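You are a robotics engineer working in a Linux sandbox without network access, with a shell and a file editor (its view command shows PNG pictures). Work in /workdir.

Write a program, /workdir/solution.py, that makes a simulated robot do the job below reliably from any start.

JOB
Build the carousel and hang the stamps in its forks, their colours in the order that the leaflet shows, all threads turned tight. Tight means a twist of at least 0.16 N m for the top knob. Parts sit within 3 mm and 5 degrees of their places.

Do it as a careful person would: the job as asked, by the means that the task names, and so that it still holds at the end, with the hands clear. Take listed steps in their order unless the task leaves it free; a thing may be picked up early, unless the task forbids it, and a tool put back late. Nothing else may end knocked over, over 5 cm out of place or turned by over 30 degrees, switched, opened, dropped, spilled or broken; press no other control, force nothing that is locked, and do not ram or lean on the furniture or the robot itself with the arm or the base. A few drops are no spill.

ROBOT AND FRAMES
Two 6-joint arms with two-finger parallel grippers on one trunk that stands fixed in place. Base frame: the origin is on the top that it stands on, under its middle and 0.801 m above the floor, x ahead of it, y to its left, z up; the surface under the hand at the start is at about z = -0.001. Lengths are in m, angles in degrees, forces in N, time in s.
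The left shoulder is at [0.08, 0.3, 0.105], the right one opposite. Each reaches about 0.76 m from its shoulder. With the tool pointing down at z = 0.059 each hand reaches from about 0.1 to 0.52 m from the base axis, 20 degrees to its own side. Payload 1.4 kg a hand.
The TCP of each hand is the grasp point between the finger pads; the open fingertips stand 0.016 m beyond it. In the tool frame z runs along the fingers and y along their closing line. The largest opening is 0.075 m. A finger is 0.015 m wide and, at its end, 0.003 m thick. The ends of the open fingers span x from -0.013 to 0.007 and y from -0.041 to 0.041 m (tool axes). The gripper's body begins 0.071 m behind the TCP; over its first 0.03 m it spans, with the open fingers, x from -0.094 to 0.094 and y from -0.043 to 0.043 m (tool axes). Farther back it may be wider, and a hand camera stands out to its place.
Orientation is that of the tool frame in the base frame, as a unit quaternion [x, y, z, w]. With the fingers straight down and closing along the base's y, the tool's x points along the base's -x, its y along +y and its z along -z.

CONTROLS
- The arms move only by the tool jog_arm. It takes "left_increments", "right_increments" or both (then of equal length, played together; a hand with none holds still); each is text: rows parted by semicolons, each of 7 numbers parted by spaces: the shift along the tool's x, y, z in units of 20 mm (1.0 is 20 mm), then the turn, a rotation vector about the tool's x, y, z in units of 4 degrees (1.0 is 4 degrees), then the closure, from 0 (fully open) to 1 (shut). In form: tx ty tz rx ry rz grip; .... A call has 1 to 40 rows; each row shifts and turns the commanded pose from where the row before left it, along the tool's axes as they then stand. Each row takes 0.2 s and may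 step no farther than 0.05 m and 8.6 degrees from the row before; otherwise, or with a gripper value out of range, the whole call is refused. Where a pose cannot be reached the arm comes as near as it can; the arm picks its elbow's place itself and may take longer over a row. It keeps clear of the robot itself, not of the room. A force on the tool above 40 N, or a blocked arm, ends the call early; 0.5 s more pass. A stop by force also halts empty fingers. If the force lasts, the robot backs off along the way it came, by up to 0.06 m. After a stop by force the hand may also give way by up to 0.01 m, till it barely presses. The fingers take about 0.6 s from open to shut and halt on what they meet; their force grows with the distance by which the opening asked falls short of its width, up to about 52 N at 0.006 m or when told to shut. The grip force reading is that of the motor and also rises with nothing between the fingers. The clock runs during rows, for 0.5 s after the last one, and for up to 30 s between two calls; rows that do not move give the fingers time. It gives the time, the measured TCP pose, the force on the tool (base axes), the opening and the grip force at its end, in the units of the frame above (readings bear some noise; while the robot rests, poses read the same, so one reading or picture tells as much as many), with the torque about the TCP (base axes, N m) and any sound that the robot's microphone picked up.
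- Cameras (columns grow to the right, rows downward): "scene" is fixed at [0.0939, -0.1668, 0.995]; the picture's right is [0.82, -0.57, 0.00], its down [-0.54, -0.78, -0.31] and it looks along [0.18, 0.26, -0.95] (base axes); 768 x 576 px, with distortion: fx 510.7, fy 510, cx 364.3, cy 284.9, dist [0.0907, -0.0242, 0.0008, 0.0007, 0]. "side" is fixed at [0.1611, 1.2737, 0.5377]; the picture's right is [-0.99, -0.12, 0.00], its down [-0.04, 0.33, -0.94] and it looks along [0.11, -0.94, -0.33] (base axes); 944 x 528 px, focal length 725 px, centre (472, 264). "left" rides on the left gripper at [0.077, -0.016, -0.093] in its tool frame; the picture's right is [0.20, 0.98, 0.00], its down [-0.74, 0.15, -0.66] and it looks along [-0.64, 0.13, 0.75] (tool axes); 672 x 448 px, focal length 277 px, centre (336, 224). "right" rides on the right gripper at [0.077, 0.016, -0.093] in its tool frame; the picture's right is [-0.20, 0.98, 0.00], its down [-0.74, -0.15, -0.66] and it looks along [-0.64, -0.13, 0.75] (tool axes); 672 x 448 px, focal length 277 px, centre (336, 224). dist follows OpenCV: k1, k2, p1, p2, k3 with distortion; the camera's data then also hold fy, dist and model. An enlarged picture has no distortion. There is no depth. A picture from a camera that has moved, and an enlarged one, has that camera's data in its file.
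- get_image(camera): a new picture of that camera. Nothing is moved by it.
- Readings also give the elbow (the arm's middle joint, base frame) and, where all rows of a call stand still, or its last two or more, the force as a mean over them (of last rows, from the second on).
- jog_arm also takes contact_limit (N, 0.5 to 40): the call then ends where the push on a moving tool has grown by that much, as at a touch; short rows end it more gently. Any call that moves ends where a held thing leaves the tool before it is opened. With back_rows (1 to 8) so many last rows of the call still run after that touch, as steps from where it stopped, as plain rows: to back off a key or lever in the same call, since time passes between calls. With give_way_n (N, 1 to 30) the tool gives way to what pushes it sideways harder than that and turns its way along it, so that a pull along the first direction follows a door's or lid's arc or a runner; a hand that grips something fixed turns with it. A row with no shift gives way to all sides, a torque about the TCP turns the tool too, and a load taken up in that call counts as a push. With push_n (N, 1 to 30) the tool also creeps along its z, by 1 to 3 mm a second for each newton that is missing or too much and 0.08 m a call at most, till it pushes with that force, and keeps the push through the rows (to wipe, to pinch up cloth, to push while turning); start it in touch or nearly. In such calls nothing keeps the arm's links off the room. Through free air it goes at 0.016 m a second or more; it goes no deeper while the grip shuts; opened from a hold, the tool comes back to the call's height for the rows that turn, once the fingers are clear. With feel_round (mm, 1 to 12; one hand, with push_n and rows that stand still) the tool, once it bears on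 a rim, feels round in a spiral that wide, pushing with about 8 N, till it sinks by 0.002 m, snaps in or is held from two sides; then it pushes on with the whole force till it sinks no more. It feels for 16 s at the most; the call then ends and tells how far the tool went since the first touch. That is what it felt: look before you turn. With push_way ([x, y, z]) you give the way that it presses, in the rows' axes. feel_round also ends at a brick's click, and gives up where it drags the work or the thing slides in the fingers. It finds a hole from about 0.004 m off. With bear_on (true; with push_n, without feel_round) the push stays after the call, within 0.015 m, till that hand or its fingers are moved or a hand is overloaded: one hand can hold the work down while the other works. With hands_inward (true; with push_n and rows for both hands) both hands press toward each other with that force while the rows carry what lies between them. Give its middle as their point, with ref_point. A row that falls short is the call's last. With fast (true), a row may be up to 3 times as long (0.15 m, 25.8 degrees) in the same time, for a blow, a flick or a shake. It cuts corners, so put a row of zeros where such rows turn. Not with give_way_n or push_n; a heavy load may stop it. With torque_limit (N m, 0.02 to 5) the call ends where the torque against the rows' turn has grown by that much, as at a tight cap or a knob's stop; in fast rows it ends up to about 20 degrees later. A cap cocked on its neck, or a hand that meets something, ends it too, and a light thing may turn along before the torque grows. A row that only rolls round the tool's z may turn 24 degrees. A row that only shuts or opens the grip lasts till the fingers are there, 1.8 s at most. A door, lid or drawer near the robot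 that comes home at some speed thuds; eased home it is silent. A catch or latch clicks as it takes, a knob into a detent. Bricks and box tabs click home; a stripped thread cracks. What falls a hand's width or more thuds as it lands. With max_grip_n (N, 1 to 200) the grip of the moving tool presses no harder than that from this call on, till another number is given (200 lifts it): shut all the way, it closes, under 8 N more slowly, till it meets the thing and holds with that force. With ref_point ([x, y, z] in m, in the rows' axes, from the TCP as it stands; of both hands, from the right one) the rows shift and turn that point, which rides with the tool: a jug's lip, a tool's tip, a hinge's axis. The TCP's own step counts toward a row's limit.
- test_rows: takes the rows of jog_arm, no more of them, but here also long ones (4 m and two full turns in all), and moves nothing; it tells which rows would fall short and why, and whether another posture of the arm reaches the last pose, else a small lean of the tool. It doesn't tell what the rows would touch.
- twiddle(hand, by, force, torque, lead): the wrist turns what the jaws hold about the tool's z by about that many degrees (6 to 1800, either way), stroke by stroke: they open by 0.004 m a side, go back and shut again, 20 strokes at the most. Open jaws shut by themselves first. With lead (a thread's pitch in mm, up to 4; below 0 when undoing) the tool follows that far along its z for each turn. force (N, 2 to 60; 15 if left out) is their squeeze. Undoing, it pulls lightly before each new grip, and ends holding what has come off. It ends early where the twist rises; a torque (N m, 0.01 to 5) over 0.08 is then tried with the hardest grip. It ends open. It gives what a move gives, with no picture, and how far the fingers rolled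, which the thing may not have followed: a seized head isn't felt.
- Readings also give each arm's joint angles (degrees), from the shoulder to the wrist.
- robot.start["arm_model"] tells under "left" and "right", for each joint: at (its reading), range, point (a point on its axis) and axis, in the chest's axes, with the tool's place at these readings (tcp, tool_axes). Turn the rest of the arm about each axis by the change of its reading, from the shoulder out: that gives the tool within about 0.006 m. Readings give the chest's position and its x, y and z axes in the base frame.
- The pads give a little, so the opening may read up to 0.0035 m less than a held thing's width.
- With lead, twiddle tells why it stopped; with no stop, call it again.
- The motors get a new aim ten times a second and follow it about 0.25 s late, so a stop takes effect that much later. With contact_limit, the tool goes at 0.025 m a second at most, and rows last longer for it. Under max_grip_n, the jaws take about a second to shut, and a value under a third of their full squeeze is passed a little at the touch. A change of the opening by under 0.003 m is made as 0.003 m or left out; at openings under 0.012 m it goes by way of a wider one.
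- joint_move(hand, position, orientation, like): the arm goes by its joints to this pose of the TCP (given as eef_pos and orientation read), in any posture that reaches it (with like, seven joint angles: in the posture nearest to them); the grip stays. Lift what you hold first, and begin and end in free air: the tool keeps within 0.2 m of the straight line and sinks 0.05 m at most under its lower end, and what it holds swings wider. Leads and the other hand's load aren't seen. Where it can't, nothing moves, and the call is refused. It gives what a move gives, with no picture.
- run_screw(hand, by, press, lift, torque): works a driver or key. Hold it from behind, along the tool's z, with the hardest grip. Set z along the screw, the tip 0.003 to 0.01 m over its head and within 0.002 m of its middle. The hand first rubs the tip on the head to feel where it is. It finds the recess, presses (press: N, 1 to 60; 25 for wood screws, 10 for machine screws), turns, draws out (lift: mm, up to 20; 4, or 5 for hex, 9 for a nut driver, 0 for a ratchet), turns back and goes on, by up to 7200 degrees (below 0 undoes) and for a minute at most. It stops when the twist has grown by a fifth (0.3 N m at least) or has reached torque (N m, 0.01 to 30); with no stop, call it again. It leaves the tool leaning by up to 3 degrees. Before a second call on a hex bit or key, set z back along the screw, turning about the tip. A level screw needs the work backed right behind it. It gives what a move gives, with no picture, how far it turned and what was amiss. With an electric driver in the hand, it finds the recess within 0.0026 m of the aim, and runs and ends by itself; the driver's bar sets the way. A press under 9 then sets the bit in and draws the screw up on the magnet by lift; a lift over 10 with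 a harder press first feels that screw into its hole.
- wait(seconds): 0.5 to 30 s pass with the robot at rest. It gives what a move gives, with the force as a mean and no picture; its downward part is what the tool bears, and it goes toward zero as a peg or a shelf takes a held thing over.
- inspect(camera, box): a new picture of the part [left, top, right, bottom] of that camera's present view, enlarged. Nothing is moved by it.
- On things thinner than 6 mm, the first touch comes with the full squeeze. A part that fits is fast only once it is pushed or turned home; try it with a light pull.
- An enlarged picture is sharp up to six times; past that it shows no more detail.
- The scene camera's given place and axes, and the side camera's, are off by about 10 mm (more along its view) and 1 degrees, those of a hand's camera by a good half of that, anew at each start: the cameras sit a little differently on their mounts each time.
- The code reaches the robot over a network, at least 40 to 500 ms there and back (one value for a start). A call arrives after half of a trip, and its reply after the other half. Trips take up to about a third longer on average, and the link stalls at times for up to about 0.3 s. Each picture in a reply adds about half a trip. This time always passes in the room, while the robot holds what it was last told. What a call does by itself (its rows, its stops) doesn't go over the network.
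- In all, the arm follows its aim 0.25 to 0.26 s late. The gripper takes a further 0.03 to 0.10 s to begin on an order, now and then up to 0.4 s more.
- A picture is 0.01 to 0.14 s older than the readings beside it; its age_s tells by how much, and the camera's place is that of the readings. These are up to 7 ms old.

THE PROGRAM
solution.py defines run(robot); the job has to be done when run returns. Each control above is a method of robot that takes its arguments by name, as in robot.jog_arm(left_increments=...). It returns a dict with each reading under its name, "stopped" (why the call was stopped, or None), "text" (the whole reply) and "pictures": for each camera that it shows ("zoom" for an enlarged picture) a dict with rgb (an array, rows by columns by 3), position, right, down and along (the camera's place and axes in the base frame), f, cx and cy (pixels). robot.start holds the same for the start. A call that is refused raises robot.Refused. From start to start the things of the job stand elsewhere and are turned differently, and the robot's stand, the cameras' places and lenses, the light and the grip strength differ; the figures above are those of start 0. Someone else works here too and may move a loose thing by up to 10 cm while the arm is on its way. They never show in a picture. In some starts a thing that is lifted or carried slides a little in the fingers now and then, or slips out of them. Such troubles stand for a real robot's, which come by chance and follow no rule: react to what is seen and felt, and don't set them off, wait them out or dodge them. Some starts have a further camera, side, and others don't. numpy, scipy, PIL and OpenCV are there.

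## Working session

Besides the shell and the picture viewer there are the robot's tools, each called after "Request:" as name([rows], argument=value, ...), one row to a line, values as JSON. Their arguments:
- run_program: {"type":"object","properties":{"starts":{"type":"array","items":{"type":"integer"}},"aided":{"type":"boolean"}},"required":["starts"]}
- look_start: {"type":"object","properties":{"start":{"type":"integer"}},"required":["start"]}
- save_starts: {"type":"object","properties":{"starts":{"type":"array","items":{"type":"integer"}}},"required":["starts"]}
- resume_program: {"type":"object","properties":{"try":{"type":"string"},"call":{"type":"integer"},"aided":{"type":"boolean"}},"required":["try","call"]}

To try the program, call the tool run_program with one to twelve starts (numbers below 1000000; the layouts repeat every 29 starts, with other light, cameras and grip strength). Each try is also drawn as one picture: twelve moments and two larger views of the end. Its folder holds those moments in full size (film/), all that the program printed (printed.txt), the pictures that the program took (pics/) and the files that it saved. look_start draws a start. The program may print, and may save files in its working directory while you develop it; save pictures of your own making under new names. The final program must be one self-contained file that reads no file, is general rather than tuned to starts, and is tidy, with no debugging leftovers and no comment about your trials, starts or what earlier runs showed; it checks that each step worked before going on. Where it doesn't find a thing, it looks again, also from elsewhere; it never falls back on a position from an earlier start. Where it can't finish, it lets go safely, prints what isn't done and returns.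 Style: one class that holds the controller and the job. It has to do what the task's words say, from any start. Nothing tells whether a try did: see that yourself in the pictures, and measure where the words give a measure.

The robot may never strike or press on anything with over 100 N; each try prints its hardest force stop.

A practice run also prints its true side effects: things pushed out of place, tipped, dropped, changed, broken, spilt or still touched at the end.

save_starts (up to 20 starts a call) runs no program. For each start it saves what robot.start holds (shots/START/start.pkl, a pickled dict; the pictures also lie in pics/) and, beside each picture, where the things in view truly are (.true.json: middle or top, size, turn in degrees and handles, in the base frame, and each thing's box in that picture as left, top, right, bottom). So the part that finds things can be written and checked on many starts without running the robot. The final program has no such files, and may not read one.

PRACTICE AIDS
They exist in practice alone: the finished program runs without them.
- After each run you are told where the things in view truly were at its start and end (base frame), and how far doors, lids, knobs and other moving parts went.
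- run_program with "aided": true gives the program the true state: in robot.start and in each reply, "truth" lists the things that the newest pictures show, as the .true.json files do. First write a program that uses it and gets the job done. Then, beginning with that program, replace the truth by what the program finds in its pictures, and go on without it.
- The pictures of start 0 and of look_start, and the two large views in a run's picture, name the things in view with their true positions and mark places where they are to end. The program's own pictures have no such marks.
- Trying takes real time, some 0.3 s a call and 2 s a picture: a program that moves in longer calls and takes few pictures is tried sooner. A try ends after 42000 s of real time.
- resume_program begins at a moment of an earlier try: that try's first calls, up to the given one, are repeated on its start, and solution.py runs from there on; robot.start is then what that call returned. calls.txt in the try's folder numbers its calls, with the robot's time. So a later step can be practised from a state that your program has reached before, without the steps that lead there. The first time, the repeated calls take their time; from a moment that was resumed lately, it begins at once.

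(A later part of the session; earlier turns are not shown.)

View /workdir/dev/m1.png

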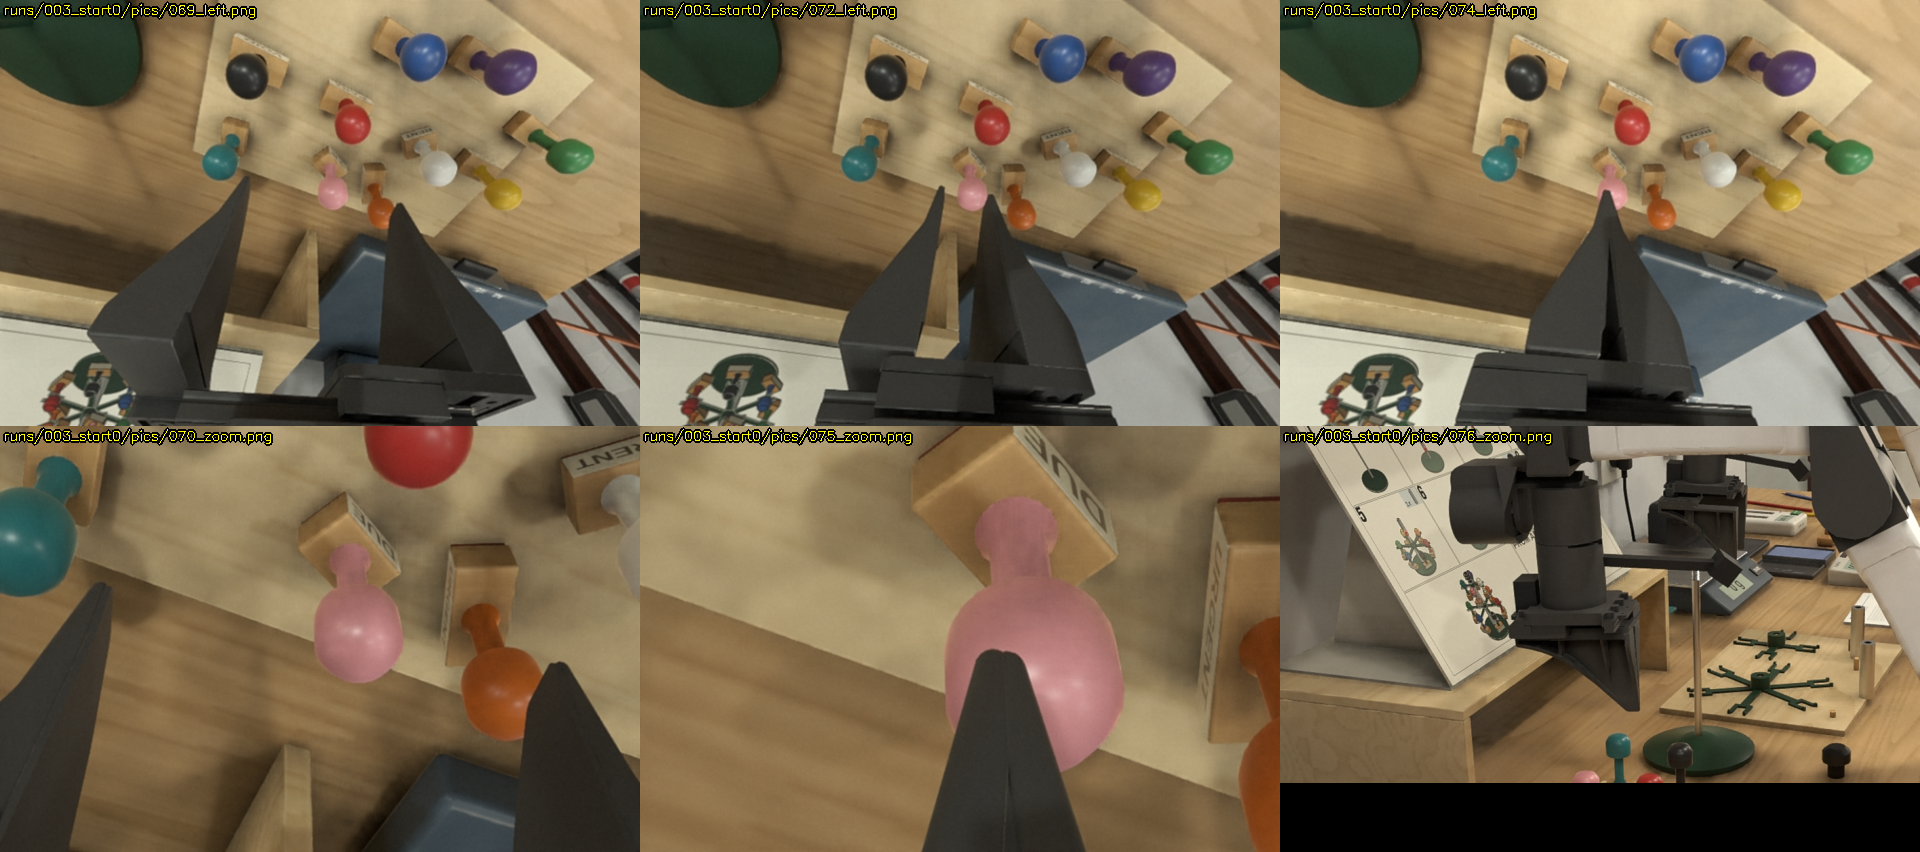

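```bash
cd /workdir; cat > dev/lib.py <<'EOF'
import numpy as np, pickle, time
from scipy.spatial.transform import Rotation as Rot
SIDE={'left':1.0,'right':-1.0}
UP=np.array([0,0,1.0])
LIM=np.array([[-148,148],[-88,118],[2,175],[-88,88],[2,178],[-118,118.]])
def unit(v): v=np.asarray(v,float); return v/np.linalg.norm(v,axis=-1,keepdims=True)
def pose(p=(0,0,0),R=None):
    T=np.eye(4); T[:3,3]=p
    if R is not None: T[:3,:3]=R
    return T
def inv(T): return pose(-T[:3,:3].T@T[:3,3],T[:3,:3].T)
def turn(axis,deg): return Rot.from_rotvec(unit(axis)*np.radians(deg)).as_matrix()
def app(T,P): return np.asarray(P)@T[:3,:3].T+T[:3,3]
DOWN=np.diag([-1.,1,-1])
def tool(p,head,tilt=0,roll=0):
    return pose(p,turn(UP,head)@turn([0,1,0],-tilt)@DOWN@turn(UP,roll))
def ik(h,T):
    R=T[...,:3,:3]; s=SIDE[h]
    W=T[...,:3,3]-0.044*R[...,0]-0.1663*R[...,2]-[0.06,0.3*s,0.105]
    a=np.arctan2(W[...,1],W[...,0]); z0=np.zeros_like(a)
    out=np.stack([np.cos(a),np.sin(a),z0],-1); lat=np.stack([-np.sin(a),np.cos(a),z0],-1)
    z=R[...,2]
    pitch=np.arctan2((z*out).sum(-1),-z[...,2])
    yaw=np.arcsin(np.clip((z*lat).sum(-1),-1,1))
    r=np.hypot(W[...,0],W[...,1])-0.02-0.0741*np.sin(pitch); hh=W[...,2]+0.0741*np.cos(pitch)
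    d=np.hypot(r,hh); L1,L2=0.264,0.2523
    c=(d*d-L1*L1-L2*L2)/(2*L1*L2); b=np.arccos(np.clip(c,-1,1))
    q2=np.arctan2(r,hh)-np.arctan2(L2*np.sin(b),L1+L2*np.cos(b))
    q3=b+np.radians(13.76); q4=np.pi-pitch-q2-q3
    x0=-out*np.cos(pitch)[...,None]-UP*np.sin(pitch)[...,None]
    roll=np.arctan2((np.cross(x0,R[...,0])*z).sum(-1),(x0*R[...,0]).sum(-1))
    q=np.degrees(np.stack([-s*a,q2,q3,q4,np.pi/2+s*yaw,-s*roll],-1))
    m=np.minimum(q-LIM[:,0],LIM[:,1]-q).min(-1)
    m=np.minimum(m,np.where(c>1,-(c-1)*500-15,np.degrees(b)-15))
    return q,m
class Arm:
    def __init__(s,robot):
        s.robot=robot; s.r=robot.start; s.log=[]
        s.cmd={h:s.read(h) for h in SIDE}; s.grip={h:1-robot.start[h+'_width']/0.075 for h in SIDE}
    def read(s,h): return pose(s.r[h+'_eef_pos'],Rot.from_quat(s.r[h+'_orientation']).as_matrix())
    def go(s,h,Ts,step=0.03,ang=7,grip=None,**k):
        if isinstance(Ts,np.ndarray): Ts=[Ts]
        if grip is not None: s.grip[h]=grip
        rows=[];A=s.cmd[h]
        for B in Ts:
            rv=Rot.from_matrix(A[:3,:3].T@B[:3,:3]).as_rotvec()
            n=int(max(1,np.ceil(np.linalg.norm(B[:3,3]-A[:3,3])/step),np.ceil(np.degrees(np.linalg.norm(rv))/ang)))
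            P=A
            for i in range(1,n+1):
                Q=pose(A[:3,3]+(B[:3,3]-A[:3,3])*i/n,A[:3,:3]@Rot.from_rotvec(rv*i/n).as_matrix())
                if ik(h,Q)[1]<0: print('UNREACHABLE',Q[:3,3],ik(h,Q))
                D=inv(P)@Q; rows.append([*(D[:3,3]/0.02),*(np.degrees(rv/n)/4),max(0,s.grip[h])]); P=Q
            A=B
        for i in range(0,len(rows),40):
            s.r=s.robot.jog_arm(**{h+'_increments':'; '.join(' '.join('%.5f'%x for x in w) for w in rows[i:i+40])},**k)
            if s.r['stopped']:
                print('STOP',s.r['stopped']); s.cmd[h]=s.read(h); return False
        s.cmd[h]=A; return True
    def err(s,h):
        M=s.read(h);C=s.cmd[h]
        return np.round((M[:3,3]-C[:3,3])*1000,1),np.round(np.degrees(Rot.from_matrix(M[:3,:3]@C[:3,:3].T).as_rotvec()),2)
    def pic(s,cam,box=None,tag=''):
        r=s.robot.inspect(camera=cam,box=[int(round(b)) for b in box]) if box is not None else s.robot.get_image(camera=cam)
        p=r['pictures']['zoom' if box is not None else cam]
        s.log.append(dict(cam=cam,box=box,tag=tag,pic=p,r={k:v for k,v in s.r.items() if k not in('pictures','text')},truth=r.get('truth')))
        return p
    def zoom(s,cam,full,P,rad,tag=''):
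        d=np.asarray(P)-full['position']; z=d@full['along']
        u=full['cx']+full['f']*(d@full['right'])/z; v=full['cy']+full['f']*(d@full['down'])/z
        H,W=full['rgb'].shape[:2]
        hh=min(H/2,max(H/12,full['f']*rad*np.linalg.norm(d)/z/z)); hw=hh*W/H
        if z<0 or not(0<u<W and 0<v<H): return
        u=np.clip(u,hw,W-hw);v=np.clip(v,hh,H-hh)
        return s.pic(cam,[u-hw,v-hh,u+hw,v+hh],tag)
    def save(s): pickle.dump(s.log,open('log.pkl','wb'))
EOF
python3 - <<'EOF'
import sys; sys.path.insert(0,'dev')
from lib import *
for n in (0,1,3):
  st=pickle.load(open(f'shots/{n}/start.pkl','rb'))
  for h in SIDE:
    T=pose(st[h+'_eef_pos'],Rot.from_quat(st[h+'_orientation']).as_matrix())
    print(np.round(ik(h,T)[0],1),st[h+'_joint angles'])
print('min tilt for margin 3, radial heading')
for z in (0.0,0.06,0.1,0.14,0.18,0.2,0.22,0.24,0.26,0.28,0.3,0.35):
    row=[]
    for r in (0.05,0.08,0.1,0.15,0.2,0.25,0.3,0.35,0.4,0.45,0.5,0.55,0.6):
        ok=[t for t in range(-60,120) if ik('left',tool([0.06+r,0.3,z],0,t))[1]>3]
        row.append('%3d..%3d'%(min(ok),max(ok)) if ok else '   --   ')
    print('%.2f'%z,' '.join(row))
EOF
```

```text
[ 0.3 24.4 77.1 78.  89.8  0.5] [0.3, 24.5, 0.0, 77.0, 78.1, 89.7, 0.5]
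[ 0.3 24.8 72.8 82.3 89.8  0.5] [0.2, 24.8, 0.0, 72.8, 82.4, 89.7, 0.5]
[-59.    1.3 101.8  76.8  90.5 -58.6] [-59.0, 1.3, 0.0, 101.8, 76.8, 90.4, -58.7]
[ 0.2 24.8 73.  82.  89.7  0.5] [0.2, 24.8, 0.0, 72.9, 82.1, 89.7, 0.5]
[-62.2  21.3  80.2  78.3  90.4 -61.9] [-62.1, 21.3, 0.0, 80.2, 78.2, 90.4, -61.9]
[ 0.3 24.9 72.8 82.1 89.7  0.5] [0.2, 24.8, 0.0, 72.9, 82.0, 89.7, 0.5]
min tilt for margin 3, radial heading
0.00 -60.. 25 -60.. 32 -60.. 36 -59.. 44 -47.. 46 -38.. 53 -29.. 62 -21.. 75 -12.. 78  -4.. 82   8.. 86  20.. 91  31.. 97
0.06 -60.. 31 -56.. 39 -50.. 42 -40.. 53 -33.. 65 -26.. 65 -19.. 71 -12.. 84  -5.. 87   3.. 89  13.. 92  25.. 97  35..102
0.10   0.. 31 -21.. 42 -23.. 48 -23.. 58 -20.. 69 -16.. 75 -11.. 79  -6.. 89   0.. 93   7.. 94  18.. 97  28..101  39..105
0.14    --     12.. 42   3.. 50  -6.. 63  -8.. 74  -6.. 85  -3.. 87   1.. 97   7.. 99  13..100  23..102  33..105  43..109
0.18    --     30.. 42  22.. 50   9.. 70   5.. 80   4.. 95   6.. 96   9..106  13..105  19..105  28..107  38..110  48..114
0.20    --     36.. 42  29.. 50  16.. 73  11.. 83   9.. 99  10..101  13..109  17..108  22..108  31..109  41..112  51..116
0.22    --     41.. 42  34.. 50  22.. 75  16.. 87  14..104  14..106  17..112  20..111  26..111  35..112  44..114  53..118
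0.24    --       --     39.. 50  28.. 75  21.. 91  19..109  19..111  20..115  24..114  29..113  38..115  47..117  56..119
0.26    --       --     44.. 50  33.. 75  26.. 95  23..113  23..116  24..118  27..116  33..116  41..117  50..119  59..119
0.28    --       --     47.. 50  37.. 75  31.. 99  28..118  27..119  28..119  31..119  37..119  45..119  53..119  62..119
0.30    --       --       --     42.. 75  36..104  32..119  31..119  32..119  35..119  41..119  49..119  57..119  65..119
0.35    --       --       --     51.. 75  46..119  43..119  41..119  42..119  45..119  51..119  58..119  65..119  73..119
```

```bash
cd /workdir; cat > dev/e1.py <<'EOF'
def run(robot):
    a=Arm(robot); rng=np.random.default_rng(0)
    tr=robot.start['truth']
    foot=np.array([t['centre'] for t in tr if t['name']=='carousel foot'][0])
    a.pic('scene'); 
    if 'side' in robot.start['pictures']: a.pic('side')
    for h in ('left','right'):
        s=SIDE[h]; n=0
        def ok(T):
            if ik(h,T)[1]<4: return False
            P=app(T,[[0,0,0.016],[0.077,0,-0.093],[-0.044,0,-0.08],[-0.044,0,-0.17],[-0.09,0,-0.17],[-0.044,0,-0.24]])
            d=np.hypot(*(P[:,:2]-foot[:2]).T)
            if np.any((d<0.1)&(P[:,2]<0.29)): return False
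            if P[:,0].max()>foot[0]+0.08 or P[:,2].min()<0.1 or P[1:,2].min()<0.14: return False
            if np.hypot(*(P[:,:2]-[0.06,0.3*s]).T).min()<0.15 or np.hypot(*P[:,:2].T).min()<0.15: return False
            return True
        cur=a.cmd[h]; 
        hd=np.degrees(np.arctan2(cur[1,3]-0.3*s,cur[0,3]-0.06))
        a.go(h,tool([0.06+0.24*np.cos(np.radians(hd)),0.3*s+0.24*np.sin(np.radians(hd)),0.15],hd,5))
        while n<30:
            az=-s*rng.uniform(-40,60); r=rng.uniform(0.2,0.42); z=rng.uniform(0.11,0.3)
            T=tool([0.06+r*np.cos(np.radians(az)),0.3*s+r*np.sin(np.radians(az)),z],az+rng.uniform(-50,50),rng.uniform(-10,45),rng.uniform(-40,40))
            A=a.cmd[h]; rv=Rot.from_matrix(A[:3,:3].T@T[:3,:3]).as_rotvec()
            if not all(ok(pose(A[:3,3]+(T[:3,3]-A[:3,3])*f,A[:3,:3]@Rot.from_rotvec(rv*f).as_matrix())) for f in np.linspace(0.1,1,10)): continue
            a.go(h,T); print(h,n,a.err(h),a.r[h+'_joint angles'],a.r[h+'_contact_force'],a.r['time_s'])
            a.go(h,T); print('     ',a.err(h))
            a.pic(h); n+=1
        a.go(h,tool([0.3,0.33*s,0.2],0,20))
        a.go(h,tool([0.2,0.52*s,0.2],55*s,20))
    full=a.pic('scene')
    for dx in (-0.1,0.1,0.3):
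        for dy in (-0.3,-0.1,0.1,0.3):
            a.zoom('scene',full,[foot[0]+dx,foot[1]+dy,0.0 if dx<0.2 else 0.2],0.15)
    a.save()
EOF
cat dev/lib.py dev/e1.py > solution.py
```

```text
(no output)
```

Request:
run_program(starts=[0,1,12], aided=true)

```text
start 0: the program ran to its end; ended at 248 s after 201 calls; force stops 0; side effects: none; picture: runs/004_start0/film.png
truly, at the start (base frame, m): carousel foot middle [0.381, 0.091, 0.102], turned 78.0 degrees; spacer tube middle [0.21, -0.082, 0.041], turned -9.0 degrees; large wheel middle [0.338, -0.091, 0.016], turned -101.0 degrees; office stamp middle [0.386, 0.31, 0.041], turned -101.0 degrees; office stamp middle [0.455, 0.359, 0.041], turned 15.0 degrees; office stamp middle [0.413, 0.451, 0.041], turned -101.0 degrees; office stamp middle [0.372, 0.477, 0.041], turned 75.0 degrees; office stamp middle [0.338, 0.337, 0.041], turned 78.0 degrees; office stamp middle [0.372, 0.239, 0.041], turned -101.0 degrees; spacer tube middle [0.229, -0.22, 0.041], turned -63.0 degrees; small wheel middle [0.337, -0.251, 0.016], turned -101.0 degrees; office stamp middle [0.404, 0.384, 0.041], turned -59.0 degrees; office stamp middle [0.333, 0.393, 0.041], turned -101.0 degrees; office stamp middle [0.435, 0.223, 0.041], turned -4.0 degrees; office stamp middle [0.443, 0.311, 0.041], turned -128.0 degrees; top knob middle [0.231, 0.126, 0.015], turned 153.0 degrees
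truly, at the end (base frame, m): carousel foot middle [0.381, 0.091, 0.102], turned 78.0 degrees; spacer tube middle [0.21, -0.082, 0.041], turned -9.0 degrees; large wheel middle [0.338, -0.091, 0.016], turned -101.0 degrees; office stamp middle [0.386, 0.31, 0.041], turned -101.0 degrees; office stamp middle [0.455, 0.359, 0.041], turned 15.0 degrees; office stamp middle [0.413, 0.451, 0.041], turned -101.0 degrees; office stamp middle [0.372, 0.477, 0.041], turned 75.0 degrees; office stamp middle [0.338, 0.337, 0.041], turned 78.0 degrees; office stamp middle [0.372, 0.239, 0.041], turned -101.0 degrees; spacer tube middle [0.229, -0.22, 0.041], turned -63.0 degrees; small wheel middle [0.337, -0.251, 0.016], turned -101.0 degrees; office stamp middle [0.404, 0.384, 0.041], turned -59.0 degrees; office stamp middle [0.333, 0.393, 0.041], turned -101.0 degrees; office stamp middle [0.435, 0.223, 0.041], turned -4.0 degrees; office stamp middle [0.443, 0.311, 0.041], turned -128.0 degrees; top knob middle [0.231, 0.126, 0.015], turned 153.0 degrees
,  0.1 ,  0.4 ])) [-13.9, 6.3, 0.0, 95.1, 52.6, 94.3, 41.1] [-5.3, 1.2, -2.9] 191.4
      (array([ 0.2, -0.8,  0.6]), array([-0.49,  0.05,  0.37]))
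right 18 (array([ 0.3, -0.5,  0.9]), array([ 0.09, -0.03,  0.14])) [3.3, -25.0, 0.0, 113.6, 74.0, 74.7, -72.3] [-1.5, -0.5, 0.4] 197.3
      (array([ 0.2, -0.1,  0.9]), array([ 0.07, -0.06,  0.3 ]))
right 19 (array([1. , 1.1, 0.6]), array([-0.54,  0.13,  0.34])) [-15.2, 9.2, 0.0, 69.2, 78.6, 67.5, -51.9] [-4.6, 1.3, -5.5] 200.4
      (array([1.2, 1. , 0.6]), array([-0.6 , -0.01,  0.31]))
right 20 (array([ 1. ,  0.7, -0.4]), array([ 0.19, -0.38,  0.88])) [6.4, 0.7, 0.0, 74.1, 64.6, 96.6, 22.3] [-2.1, -0.8, -4.4] 204.2
      (array([ 1. ,  0.8, -0.4]), array([ 0.19, -0.38,  0.88]))
right 21 (array([ 3.4, -0.7,  1. ]), array([-0.11, -0.48, -0.07])) [-1.4, -11.5, 0.0, 114.6, 62.2, 74.0, -60.6] [3.1, 0.4, 2.0] 208.5
      (array([ 3.3, -0.7,  0.9]), array([-0.11, -0.48, -0.07]))
right 22 (array([-0.5, -2.8, -0.5]), array([-0.5 ,  0.01,  0.05])) [38.5, 3.2, 0.0, 93.9, 57.7, 62.2, -53.6] [-5.0, -3.4, -3.6] 212.4
      (array([-0.2, -2.4, -0.3]), array([-0.43,  0.09,  0.08]))
right 23 (array([0.3, 0.2, 0.5]), array([ 0.21, -0.11,  0.47])) [19.7, -1.7, 0.0, 78.2, 78.8, 94.2, -29.8] [-3.6, -0.6, -4.8] 216.1
      (array([0.3, 0.1, 0.5]), array([ 0.21, -0.11,  0.47]))
right 24 (array([-0.4, -0.4, -0.4]), array([-0.31,  0.  ,  0.2 ])) [10.1, -17.0, 0.0, 105.0, 72.9, 89.9, -33.1] [3.0, 1.2, 4.5] 218.9
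      (array([-0.6, -0.6, -0.3]), array([-0.25, -0.11,  0.1 ]))
right 25 (array([ 0.8, -0.8,  0.3]), array([-0.41, -0.32,  0.29])) [-9.7, 19.3, 0.0, 75.9, 80.9, 90.4, 19.0] [-1.5, 1.0, -0.7] 223.1
      (array([ 0.9, -0.8,  0.2]), array([-0.3 , -0.35,  0.41]))
right 26 (array([0.5, 0.6, 0.4]), array([-0.19,  0.08, -0.39])) [-25.0, 11.2, 0.0, 60.5, 73.6, 72.0, -40.1] [-0.8, 0.7, -0.9] 226.8
      (array([0.4, 0.7, 0.3]), array([-0.19,  0.12, -0.41]))
right 27 (array([1.5, 0.7, 1.2]), array([ 0.14, -0.4 ,  0.68])) [-27.7, 20.7, 0.0, 59.5, 78.0, 115.0, 33.1] [-4.9, 1.8, -3.8] 231.3
      (array([1.5, 0.7, 1.1]), array([ 0.14, -0.4 ,  0.68]))
right 28 (array([-0.1,  1.3,  1.2]), array([ 0.21, -0.04,  0.48])) [23.7, -9.7, 0.0, 98.6, 69.2, 126.8, 33.2] [-2.8, -3.4, -3.9] 235.1
      (array([-0.2,  1.5,  1. ]), array([0.25, 0.1 , 0.48]))
right 29 (array([-1.5,  0.8, -0.9]), array([-0.03,  0.47,  0.01])) [-22.1, -7.6, 0.0, 92.6, 58.3, 107.6, -6.2] [-3.7, 1.5, -4.9] 238.4
      (array([-1.5,  0.8, -0.9]), array([-0.04,  0.31, -0.09]))

start 1: the program ran to its end; ended at 262 s after 201 calls; force stops 0; side effects: none; picture: runs/004_start1/film.png
truly, at the start (base frame, m): carousel foot middle [0.384, 0.1, 0.102], turned 168.0 degrees; spacer tube middle [0.169, -0.141, 0.033], turned 38.0 degrees; large wheel middle [0.339, -0.07, 0.016], turned -100.0 degrees; office stamp middle [0.382, 0.331, 0.041], turned -100.0 degrees; office stamp middle [0.454, 0.364, 0.041], turned -34.0 degrees; office stamp middle [0.408, 0.472, 0.041], turned -100.0 degrees; office stamp middle [0.329, 0.468, 0.041], turned -173.0 degrees; office stamp middle [0.315, 0.343, 0.041], turned -100.0 degrees; office stamp middle [0.369, 0.26, 0.041], turned -100.0 degrees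; spacer tube middle [0.261, -0.187, 0.041], turned -132.0 degrees; small wheel middle [0.34, -0.23, 0.016], turned -100.0 degrees; office stamp middle [0.478, 0.433, 0.041], turned -170.0 degrees; office stamp middle [0.344, 0.413, 0.041], turned 87.0 degrees; office stamp middle [0.436, 0.215, 0.041], turned 153.0 degrees; office stamp middle [0.425, 0.418, 0.041], turned -118.0 degrees; top knob middle [0.245, 0.138, 0.015], turned -160.0 degrees
truly, at the end (base frame, m): carousel foot middle [0.384, 0.1, 0.102], turned 168.0 degrees; spacer tube middle [0.169, -0.141, 0.033], turned 38.0 degrees; large wheel middle [0.339, -0.07, 0.016], turned -100.0 degrees; office stamp middle [0.382, 0.331, 0.041], turned -100.0 degrees; office stamp middle [0.454, 0.364, 0.041], turned -34.0 degrees; office stamp middle [0.408, 0.472, 0.041], turned -100.0 degrees; office stamp middle [0.329, 0.468, 0.041], turned -173.0 degrees; office stamp middle [0.315, 0.343, 0.041], turned -100.0 degrees; office stamp middle [0.369, 0.26, 0.041], turned -100.0 degrees; spacer tube middle [0.261, -0.187, 0.041], turned -132.0 degrees; small wheel middle [0.34, -0.23, 0.016], turned -100.0 degrees; office stamp middle [0.478, 0.433, 0.041], turned -170.0 degrees; office stamp middle [0.344, 0.413, 0.041], turned 87.0 degrees; office stamp middle [0.436, 0.215, 0.041], turned 153.0 degrees; office stamp middle [0.425, 0.418, 0.041], turned -118.0 degrees; top knob middle [0.245, 0.138, 0.015], turned -160.0 degrees
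 [16.6, -14.4, 0.0, 109.7, 47.6, 71.0, -31.7] [-3.0, -0.1, -3.4] 196.5
      (array([-1. , -1.6,  0.5]), array([-0.41,  0.36,  0.43]))
right 18 (array([ 1.1,  1.7, -0.3]), array([ 0.07, -0.2 ,  0.86])) [-4.7, 7.1, 0.0, 89.5, 73.3, 95.5, 43.3] [-2.4, 0.4, -1.5] 201.8
      (array([ 1.2,  1.7, -0.4]), array([ 0.09, -0.23,  0.55]))
right 19 (array([-0.6,  1.8, -1.2]), array([ 0.45,  0.21, -0.01])) [6.7, -2.0, 0.0, 79.0, 65.4, 115.2, -7.7] [1.8, 0.7, 0.7] 205.9
      (array([-0.6,  1.8, -1.2]), array([ 0.45,  0.21, -0.01]))
right 20 (array([ 1.6, -1.5,  1.4]), array([-0.16,  0.07,  0.15])) [-42.5, 0.7, 0.0, 79.2, 77.8, 60.3, -13.1] [-1.8, 4.4, -4.3] 209.7
      (array([ 1.6, -1.5,  1.3]), array([-0.26,  0.09,  0.11]))
right 21 (array([-0.6, -0.5, -0.1]), array([-0.03,  0.23,  0.42])) [-3.5, -17.1, 0.0, 102.3, 58.7, 73.1, -14.3] [2.3, -2.1, 2.8] 213.0
      (array([-0.4, -0.3, -0.1]), array([-0.03,  0.23,  0.42]))
right 22 (array([-1. , -0.9,  2. ]), array([ 0.22, -0.29, -0.12])) [55.9, 4.8, 0.0, 89.2, 64.3, 69.8, -55.0] [-3.7, -4.6, -3.1] 217.9
      (array([-1. , -0.9,  2. ]), array([ 0.22, -0.29, -0.12]))
right 23 (array([-0.7, -0.9,  0.6]), array([0.18, 0.04, 0.84])) [63.9, -6.9, 0.0, 101.7, 68.5, 113.5, 22.4] [-0.2, -3.1, -2.8] 222.4
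      (array([-0.7, -0.9,  0.6]), array([0.18, 0.04, 0.84]))
right 24 (array([ 0.1, -0.2,  1.5]), array([-0.2 , -0.22,  0.19])) [-14.0, 6.0, 0.0, 95.2, 52.6, 94.1, 41.3] [-5.4, 1.3, -2.6] 227.3
      (array([ 0.1, -0.3,  1.5]), array([-0.2 , -0.22,  0.19]))
right 25 (array([ 1.9, -0.9,  1.3]), array([ 0.14, -0.14, -0.29])) [3.1, -24.7, 0.0, 113.5, 73.8, 74.7, -72.1] [2.2, -1.3, 0.8] 233.3
      (array([ 1.7, -0.3,  1.2]), array([ 0.09, -0.16, -0.05]))
right 26 (array([ 1.3, -1.5,  2.4]), array([-0.57, -0.29,  0.58])) [-15.8, 9.3, 0.0, 68.8, 78.9, 67.0, -52.7] [-4.9, 2.3, -4.9] 236.6
      (array([ 1.3, -2.2,  2.3]), array([-0.57, -0.29,  0.58]))
right 27 (array([-0.8,  0.1,  2.8]), array([-0.26, -0.17,  0.84])) [6.5, 0.8, 0.0, 73.1, 65.6, 97.0, 22.3] [-1.3, -0.6, -0.9] 240.5
      (array([-0.6,  0.6,  3.1]), array([-0.16, -0.33,  0.86]))
right 28 (array([ 2.1, -0.5,  1.4]), array([-0.12, -0.46, -0.13])) [-1.4, -11.8, 0.0, 114.7, 62.3, 74.0, -60.5] [3.7, 1.4, 2.2] 245.1
      (array([ 2.1, -0.5,  1.4]), array([-0.12, -0.46, -0.13]))
right 29 (array([-1.9, -1.4,  1. ]), array([-0.5 ,  0.01,  0.05])) [38.9, 3.1, 0.0, 93.7, 57.7, 62.4, -53.0] [-4.5, -2.8, -3.0] 249.0
      (array([-2. , -1.3,  1. ]), array([-0.5 ,  0.01,  0.05]))

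start 12: the program ran to its end; ended at 269 s after 201 calls; force stops 0; side effects: none; picture: runs/004_start12/film.png
truly, at the start (base frame, m): carousel foot middle [0.355, 0.105, 0.096], turned -91.0 degrees; spacer tube middle [0.196, 0.149, 0.027], turned -91.0 degrees; large wheel middle [0.309, -0.094, 0.01], turned -99.0 degrees; office stamp middle [0.37, 0.325, 0.035], turned 158.0 degrees; office stamp middle [0.419, 0.369, 0.035], turned -99.0 degrees; office stamp middle [0.381, 0.463, 0.035], turned -98.0 degrees; office stamp middle [0.295, 0.461, 0.035], turned -99.0 degrees; office stamp middle [0.273, 0.319, 0.035], turned -99.0 degrees; office stamp middle [0.33, 0.237, 0.035], turned -99.0 degrees; spacer tube middle [0.21, -0.23, 0.035], turned -89.0 degrees; small wheel middle [0.312, -0.28, 0.01], turned -127.0 degrees; office stamp middle [0.43, 0.44, 0.035], turned -99.0 degrees; office stamp middle [0.284, 0.39, 0.035], turned -99.0 degrees; office stamp middle [0.421, 0.197, 0.035], turned -33.0 degrees; office stamp middle [0.352, 0.379, 0.035], turned -99.0 degrees; top knob middle [0.145, -0.094, 0.01], turned -84.0 degrees
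truly, at the end (base frame, m): carousel foot middle [0.355, 0.105, 0.096], turned -91.0 degrees; spacer tube middle [0.196, 0.149, 0.027], turned -91.0 degrees; large wheel middle [0.309, -0.094, 0.01], turned -99.0 degrees; office stamp middle [0.37, 0.325, 0.035], turned 158.0 degrees; office stamp middle [0.419, 0.369, 0.035], turned -99.0 degrees; office stamp middle [0.381, 0.463, 0.035], turned -98.0 degrees; office stamp middle [0.295, 0.461, 0.035], turned -99.0 degrees; office stamp middle [0.273, 0.319, 0.035], turned -99.0 degrees; office stamp middle [0.33, 0.237, 0.035], turned -99.0 degrees; spacer tube middle [0.21, -0.23, 0.035], turned -89.0 degrees; small wheel middle [0.312, -0.28, 0.01], turned -127.0 degrees; office stamp middle [0.43, 0.44, 0.035], turned -99.0 degrees; office stamp middle [0.284, 0.39, 0.035], turned -99.0 degrees; office stamp middle [0.421, 0.197, 0.035], turned -33.0 degrees; office stamp middle [0.352, 0.379, 0.035], turned -99.0 degrees; top knob middle [0.145, -0.094, 0.01], turned -84.0 degrees
 -0.1 , -0.1 ])) [-11.6, 2.6, 0.0, 100.9, 60.3, 69.4, -54.0] [-4.5, 1.3, -2.6] 202.5
      (array([-0.6,  0.3,  0.3]), array([-0.15, -0.1 , -0.1 ]))
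right 18 (array([ 1.9, -0.6,  0.1]), array([ 0.26, -0.15,  0.6 ])) [-39.3, 6.6, 0.0, 97.9, 78.1, 88.2, 19.7] [-2.3, 1.8, 0.5] 208.0
      (array([ 1.9, -0.5,  0.2]), array([ 0.26, -0.15,  0.6 ]))
right 19 (array([ 0.4, -0.8,  0.6]), array([-0.11, -0.03, -0.02])) [-6.0, -16.4, 0.0, 120.0, 73.6, 87.9, -75.5] [3.0, -0.9, 1.4] 214.0
      (array([ 0.5, -0.5,  0.6]), array([-0.02,  0.03,  0.15]))
right 20 (array([-1.4, -0.5,  1.7]), array([-0.11,  0.23,  0.53])) [16.7, -14.5, 0.0, 109.7, 47.5, 70.8, -31.5] [4.2, -0.5, 2.8] 217.9
      (array([-1.6, -0.5,  1.7]), array([-0.07,  0.24,  0.43]))
right 21 (array([1. , 0.8, 0.6]), array([ 0.1 , -0.1 ,  0.96])) [-4.9, 7.3, 0.0, 89.1, 73.7, 95.5, 43.0] [-5.1, 0.6, -2.7] 223.3
      (array([1.3, 0.8, 0.8]), array([-0.03, -0.17,  0.69]))
right 22 (array([-0.4,  1.1, -0.8]), array([0.2 , 0.3 , 0.38])) [6.5, -1.9, 0.0, 79.0, 65.3, 115.0, -8.3] [3.8, 0.6, 4.2] 227.6
      (array([-0.4,  1.1, -0.9]), array([0.2 , 0.3 , 0.38]))
right 23 (array([ 1.5, -1.6,  2.1]), array([-0.55, -0.09,  0.12])) [-42.4, 0.5, 0.0, 79.3, 77.7, 60.4, -13.2] [-0.3, 1.7, -0.9] 231.5
      (array([ 1.5, -1.9,  1.9]), array([-0.5 ,  0.03,  0.03]))
right 24 (array([-0.8,  0.2,  0.1]), array([0.13, 0.35, 0.61])) [-3.5, -17.0, 0.0, 102.1, 59.0, 72.9, -14.3] [3.7, -1.2, 3.7] 235.0
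      (array([-0.8,  0.3,  0.1]), array([0.12, 0.46, 0.62]))
right 25 (array([-1.7, -1.2,  1. ]), array([ 0.13, -0.27,  0.05])) [56.0, 4.7, 0.0, 89.5, 64.2, 69.8, -55.2] [-3.1, -4.2, -3.0] 240.1
      (array([-1.8, -1.1,  1. ]), array([ 0.13, -0.27,  0.05]))
right 26 (array([-0.6,  0.7,  0.5]), array([0.31, 0.2 , 0.62])) [63.9, -6.4, 0.0, 101.2, 68.8, 113.4, 22.7] [-1.1, -4.2, -3.8] 244.7
      (array([-0.9,  0.7,  0.3]), array([0.17, 0.27, 0.58]))
right 27 (array([-0.1, -0.4, -0.8]), array([-0.04, -0.35, -0.06])) [38.8, 3.0, 0.0, 94.3, 56.7, 62.3, -53.0] [-5.0, -2.0, -3.1] 249.2
      (array([ 0.2, -0.1, -1. ]), array([-0.16, -0.15,  0.09]))
right 28 (array([-1.4,  0.1, -0. ]), array([ 0.15, -0.12,  0.72])) [19.9, -2.0, 0.0, 78.6, 78.9, 94.3, -29.8] [-3.3, -0.3, -4.2] 253.2
      (array([-1.4,  0.2,  0.1]), array([ 0.15, -0.12,  0.72]))
right 29 (array([-0.6, -0.2,  0.9]), array([-0.11, -0.19,  0.16])) [10.1, -17.1, 0.0, 104.8, 73.0, 89.7, -33.1] [1.9, 1.5, 1.3] 256.3
      (array([-0.7, -0.3,  0.9]), array([-0.11, -0.19,  0.16]))
```

```bash
cd /workdir; ls -la --time-style=full-iso runs/*/solution.py runs/*/log.pkl; head -30 runs/004*/printed.txt; grep -h -E "STOP|UNRE" runs/00[456]*/printed.txt
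```

```text
-rw-r--r-- 1 agent agent      804 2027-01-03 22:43:26.997740252 +0000 runs/002_start0/solution.py
-rw-r--r-- 1 agent agent     1690 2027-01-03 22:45:18.736015063 +0000 runs/003_start0/solution.py
-rw-r--r-- 1 agent agent 74688254 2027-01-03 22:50:39.641630417 +0000 runs/004_start0/log.pkl
-rw-r--r-- 1 agent agent     6040 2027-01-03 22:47:20.757619250 +0000 runs/004_start0/solution.py
-rw-r--r-- 1 agent agent 74688254 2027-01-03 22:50:47.057630730 +0000 runs/004_start1/log.pkl
-rw-r--r-- 1 agent agent     6040 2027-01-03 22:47:20.531789518 +0000 runs/004_start1/solution.py
-rw-r--r-- 1 agent agent 74688254 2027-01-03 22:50:50.321630868 +0000 runs/004_start12/log.pkl
-rw-r--r-- 1 agent agent     6040 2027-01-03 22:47:20.098588648 +0000 runs/004_start12/solution.py
==> runs/004_start0/printed.txt <==
left 0 (array([-0.1,  1.5,  0.6]), array([0.28, 0.18, 0.58])) [14.5, -21.6, 0.0, 126.4, 54.8, 61.7, -84.8] [-0.4, 1.1, 1.4] 6.0
      (array([-0.1,  1.4,  0.5]), array([0.28, 0.18, 0.58]))
left 1 (array([-0.9, -1.8, -1.1]), array([-0.03,  0.14, -0.26])) [-13.1, -8.7, 0.0, 115.8, 52.1, 72.8, -49.5] [-3.9, -0.5, -2.0] 10.0
      (array([-0.9, -1.8, -1.1]), array([-0.03,  0.14, -0.26]))
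left 2 (array([-0.1,  0.6,  0.9]), array([ 0.21, -0.32, -0.23])) [-41.4, 9.7, 0.0, 68.3, 69.1, 68.5, 5.6] [0.2, -1.9, -2.3] 14.4
      (array([-0.2,  1. ,  1.4]), array([ 0.21, -0.41, -0.12]))
left 3 (array([-1.3, -0.5,  1.6]), array([-0.15, -0.2 , -0.37])) [2.0, -2.9, 0.0, 105.8, 70.5, 90.9, -4.5] [-0.5, 0.4, 0.9] 18.2
      (array([-1.2, -0.5,  1.3]), array([-0.14, -0.09, -0.37]))
left 4 (array([-0.8,  0.6,  0.7]), array([ 0.04, -0.12,  0.46])) [-20.7, 15.9, 0.0, 74.7, 69.8, 74.6, -71.2] [-5.7, -2.1, -4.5] 21.7
      (array([-0.8,  0.7,  0.9]), array([ 0.04, -0.15,  0.41]))
left 5 (array([-0.8,  1.6, -0. ]), array([ 0.29,  0.04, -0.4 ])) [-45.5, 17.2, 0.0, 62.6, 82.8, 65.8, -14.7] [-2.8, -4.0, -5.3] 26.1
      (array([-0.9,  1.7, -0. ]), array([ 0.39,  0.07, -0.37]))
left 6 (array([1.3, 0.6, 2.6]), array([-0.3 ,  0.04, -0.46])) [-38.2, 7.3, 0.0, 95.6, 72.4, 91.1, -0.6] [3.9, 3.1, 1.5] 29.1
      (array([1.2, 0.5, 2.5]), array([-0.41,  0.  , -0.47]))
left 7 (array([-0.4,  0.8, -0.6]), array([ 0.56, -0.09, -0.25])) [-27.0, 15.6, 0.0, 88.6, 80.4, 88.9, 26.0] [-3.6, -2.4, -1.0] 31.6
      (array([0.1, 0.6, 0.3]), array([ 0.51,  0.01, -0.25]))
left 8 (array([-1. ,  1. , -1.2]), array([ 0.14,  0.3 , -0.37])) [51.2, -12.1, 0.0, 84.5, 71.6, 108.8, 53.8] [0.3, 0.6, -0.5] 36.2
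      (array([-1. ,  0.7, -1.1]), array([ 0.1 ,  0.31, -0.27]))
left 9 (array([ 0. ,  2.6, -0.7]), array([0.28, 0.23, 0.51])) [52.8, -2.2, 0.0, 95.6, 49.6, 81.4, 22.1] [-1.8, 3.1, -2.6] 39.5
      (array([-0.3,  2. , -0.9]), array([0.2 , 0.31, 0.32]))
left 10 (array([ 0.3, -0.7, -0.9]), array([-0.17,  0.32,  0.33])) [54.3, 4.1, 0.0, 102.4, 54.2, 98.8, -1.5] [-1.4, 4.3, -2.4] 42.8
      (array([ 0.5, -0.4, -0.9]), array([-0.25,  0.37,  0.2 ]))
left 11 (array([ 1.9, -0.3, -1. ]), array([ 0.26, -0.22, -0.2 ])) [43.5, -17.0, 0.0, 103.2, 64.2, 93.2, 33.2] [0.2, -0.4, -2.5] 46.1
      (array([ 2.3,  0.2, -0.7]), array([ 0.24, -0.2 , -0.09]))
left 12 (array([-0.1, -1.9,  0.6]), array([-0.34, -0.13,  0.14])) [-3.0, 14.9, 0.0, 81.3, 81.4, 89.1, 2.6] [-6.1, -0.5, -3.9] 49.9
      (array([ 0.1, -1.5,  0.8]), array([-0.34, -0.24,  0.14]))
left 13 (array([-1.1,  2. , -0.3]), array([-0.02,  0.71, -0.06])) [55.9, -8.9, 0.0, 100.7, 62.7, 95.9, 0.3] [-2.1, 3.4, -2.4] 53.8
      (array([-1.2,  2. , -0.3]), array([-0.02,  0.71, -0.06]))
left 14 (array([-0. ,  0. , -1.1]), array([-0.1 , -0.06,  0.21])) [40.1, -4.9, 0.0, 99.3, 76.1, 92.0, -6.7] [-1.9, 1.4, -2.7] 56.6
      (array([-0. ,  0. , -1.2]), array([-0.1 , -0.06,  0.21]))

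==> runs/004_start1/printed.txt <==
left 0 (array([-2.2,  0.1, -0.4]), array([ 0.24,  0.25, -0.17])) [-41.4, 9.6, 0.0, 68.5, 69.6, 68.9, 5.3] [-4.6, -4.0, -4.6] 6.1
      (array([-2.2,  0.1, -0.4]), array([ 0.18,  0.2 , -0.31]))
left 1 (array([0. , 0.9, 2.4]), array([-0.16, -0.43, -0.37])) [1.7, -2.9, 0.0, 105.6, 70.5, 90.9, -4.8] [0.4, 0.0, 2.4] 10.0
      (array([0. , 0.8, 2.4]), array([-0.16, -0.43, -0.37]))
left 2 (array([-0.7, -0.1,  1. ]), array([-0.03, -0.09,  0.29])) [-20.7, 16.0, 0.0, 74.6, 69.9, 74.5, -71.2] [5.3, 3.4, 3.2] 13.8
      (array([-0.6, -0.5,  0.4]), array([0.02, 0.01, 0.29]))
left 3 (array([0.4, 1.8, 1.4]), array([ 0.5 ,  0.  , -0.22])) [-45.2, 17.4, 0.0, 62.2, 82.9, 66.1, -14.4] [-4.4, -5.9, -5.6] 18.4
      (array([0.3, 1.3, 1.4]), array([ 0.34,  0.09, -0.15]))
left 4 (array([-0.2,  1. ,  1.1]), array([-0.37, -0.11, -0.47])) [-38.4, 7.1, 0.0, 96.2, 72.0, 91.0, -0.8] [3.6, 4.3, 1.5] 21.5
      (array([-0.2,  0.9,  1. ]), array([-0.41,  0.  , -0.47]))
left 5 (array([-1.1,  2.5, -0.6]), array([-0.05,  0.12, -0.23])) [-27.5, 16.0, 0.0, 88.3, 80.8, 88.5, 25.5] [-5.3, -2.3, -2.3] 24.3
      (array([-1.1,  2.5, -0.6]), array([-0.05,  0.12, -0.23]))
left 6 (array([-2.3,  1. , -2.1]), array([ 0.06,  0.27, -0.52])) [51.3, -12.4, 0.0, 85.1, 71.3, 108.7, 53.7] [-1.4, 3.5, -4.5] 29.0
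      (array([-2.3,  1. , -2.1]), array([ 0.06,  0.27, -0.52]))
left 7 (array([-0.7,  0.6, -1.2]), array([0.15, 0.02, 0.14])) [53.1, -2.1, 0.0, 95.5, 49.3, 81.6, 22.1] [-3.0, 4.9, -3.6] 32.5
      (array([-0.7,  0.6, -1.2]), array([0.26, 0.04, 0.3 ]))
left 8 (array([ 0.1, -0.2,  1.9]), array([-0.43,  0.05,  0.25])) [54.4, 3.7, 0.0, 102.4, 54.4, 98.9, -1.4] [-1.9, 2.4, -0.1] 35.8
      (array([ 0.2, -0.3,  1.2]), array([-0.36,  0.15,  0.15]))
left 9 (array([-0.1, -0.4,  0.5]), array([-0.21, -0.43, -0.28])) [43.7, -17.6, 0.0, 103.5, 64.0, 93.1, 33.3] [2.0, -3.5, 1.6] 39.4
      (array([-0.1, -0.4,  0.5]), array([-0.21, -0.43, -0.28]))
left 10 (array([ 1. , -1.4,  2.1]), array([-0.57, -0.14, -0.09])) [-3.2, 15.3, 0.0, 80.3, 82.1, 88.9, 2.3] [-6.5, -0.4, -3.9] 43.3
      (array([ 1.5, -1.3,  2. ]), array([-0.57, -0.14, -0.09]))
left 11 (array([-1. ,  0.3, -1.7]), array([-0.64,  0.51,  0.11])) [-33.6, -16.1, 0.0, 85.8, 72.0, 86.9, -0.3] [0.3, 0.2, -3.0] 46.8
      (array([-1. ,  0.4, -1.7]), array([-0.54,  0.54,  0.15]))
left 12 (array([ 1.1, -1.2, -0.6]), array([-0.1 , -0.46, -0.75])) [-36.6, 8.5, 0.0, 70.5, 74.0, 97.9, 9.0] [-4.6, -3.1, -5.9] 49.8
      (array([ 1.1, -1.2, -0.9]), array([-0.1 , -0.46, -0.75]))
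left 13 (array([-0.8,  0.3, -0.8]), array([-0.2 ,  0.41,  0.41])) [-33.9, -7.2, 0.0, 89.5, 70.3, 81.5, 6.0] [2.8, 3.3, 3.7] 52.7
      (array([-0.8,  0.1, -1. ]), array([-0.34,  0.48,  0.38]))
left 14 (array([ 0.1, -1.4, -2.2]), array([-0.44,  0.31, -0.5 ])) [-14.2, -18.3, 0.0, 107.0, 56.8, 84.5, 18.9] [3.4, 2.3, 3.5] 55.6
      (array([ 0.1, -1.4, -2.2]), array([-0.44,  0.31, -0.5 ]))

==> runs/004_start12/printed.txt <==
left 0 (array([-1.1,  0.2, -0.5]), array([0.35, 0.3 , 0.48])) [-13.2, -8.7, 0.0, 115.6, 52.3, 73.4, -49.1] [4.4, 1.0, 1.7] 4.6
      (array([-1. ,  0.6, -0.6]), array([0.35, 0.3 , 0.48]))
left 1 (array([-0.3,  0.1,  0.7]), array([ 0.36, -0.13, -0.48])) [-41.3, 9.7, 0.0, 68.2, 69.3, 68.7, 5.3] [-1.3, -1.9, -3.2] 9.2
      (array([-0.3,  0.2,  0.7]), array([ 0.36, -0.13, -0.48]))
left 2 (array([-1.4,  0. ,  0.8]), array([-0.26, -0.2 , -0.38])) [1.8, -3.0, 0.0, 106.1, 70.4, 90.7, -4.8] [1.9, 0.6, 1.3] 13.3
      (array([-1.4, -0.2,  0.8]), array([-0.37, -0.19, -0.5 ]))
left 3 (array([ 0.5,  0.3, -0.3]), array([ 0.59,  0.26, -0.36])) [-45.0, 17.1, 0.0, 63.0, 82.4, 66.2, -14.3] [0.8, 1.1, -1.3] 17.3
      (array([ 0.2,  0.6, -0.3]), array([ 0.62,  0.15, -0.34]))
left 4 (array([ 0.4, -1.4, -0.1]), array([-0.12,  0.22, -0.45])) [-37.8, 7.0, 0.0, 96.6, 71.9, 91.4, -0.3] [3.9, 4.0, 2.3] 20.6
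      (array([ 0.2, -1.7, -0.4]), array([-0.26,  0.29, -0.46]))
left 5 (array([-0.2, -0.6, -1. ]), array([ 0.39, -0.05, -0.75])) [-26.7, 15.6, 0.0, 88.7, 80.4, 88.8, 25.8] [-5.2, -3.4, -2.7] 23.4
      (array([-0.2, -0.6, -0.9]), array([ 0.55, -0.11, -0.76]))
left 6 (array([ 1.1, -1.5, -2.8]), array([-0.54,  0.19,  0.25])) [-25.0, 9.3, 0.0, 89.8, 67.6, 99.6, -3.5] [2.1, 1.1, 1.0] 26.9
      (array([ 1. , -1.6, -2.8]), array([-0.54,  0.19,  0.25]))
left 7 (array([ 0.2,  1.7, -2.3]), array([ 0.32, -0.07,  0.36])) [15.3, -12.9, 0.0, 101.9, 79.2, 79.1, -37.2] [-1.0, -0.1, -2.3] 31.6
      (array([ 0.2,  1.7, -2.3]), array([ 0.32, -0.07,  0.36]))
left 8 (array([-2.4,  0.1,  0.6]), array([-0.19,  0.33, -0.77])) [10.1, 3.6, 0.0, 99.8, 58.4, 110.6, 21.0] [-3.7, -0.6, -2.6] 36.0
      (array([-2.4,  0.1,  0.6]), array([-0.19,  0.33, -0.77]))
left 9 (array([-1.7,  0.6, -0.4]), array([ 0.2 ,  0.6 , -0.11])) [-25.8, 0.6, 0.0, 89.9, 50.7, 86.2, 27.8] [-3.5, -2.2, -3.1] 39.6
      (array([-1.8,  0.6, -0.4]), array([ 0.2 ,  0.6 , -0.11]))
left 10 (array([-2.8,  0.9, -1. ]), array([-0.03,  0.34,  0.36])) [-2.4, -15.7, 0.0, 126.3, 37.1, 62.0, -9.1] [3.9, 1.2, 3.1] 43.9
      (array([-2.8,  0.9, -1. ]), array([-0.04,  0.4 ,  0.48]))
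left 11 (array([ 1.1,  0.8, -2.5]), array([ 0.04,  0.09, -0.84])) [-15.0, -6.3, 0.0, 79.4, 66.7, 109.4, 15.3] [-2.0, -2.1, -3.3] 48.2
      (array([ 1. ,  0.9, -2.4]), array([ 0.04, -0.03, -0.76]))
left 12 (array([ 0.9,  0.5, -0.2]), array([-0.04,  0.03,  0.4 ])) [-23.9, -5.2, 0.0, 89.7, 58.4, 65.6, -42.3] [0.3, -0.3, 0.3] 52.4
      (array([ 0.8,  0.4, -0.4]), array([-0.16,  0.03,  0.09]))
left 13 (array([ 2.7,  1.1, -0.3]), array([ 0.06, -0.4 , -0.45])) [-3.6, 0.8, 0.0, 85.3, 69.1, 83.9, -27.3] [-4.5, -0.5, -4.3] 55.3
      (array([ 2.5,  0.6, -0.4]), array([ 0.06, -0.4 , -0.45]))
left 14 (array([ 0.4, -0.8,  0.2]), array([-0.6 , -0.15,  0.34])) [18.5, 4.7, 0.0, 77.1, 76.9, 86.8, -45.7] [-4.2, 1.7, -4.7] 58.8
      (array([ 0.8, -1.2,  0.4]), array([-0.69, -0.09,  0.32]))
```

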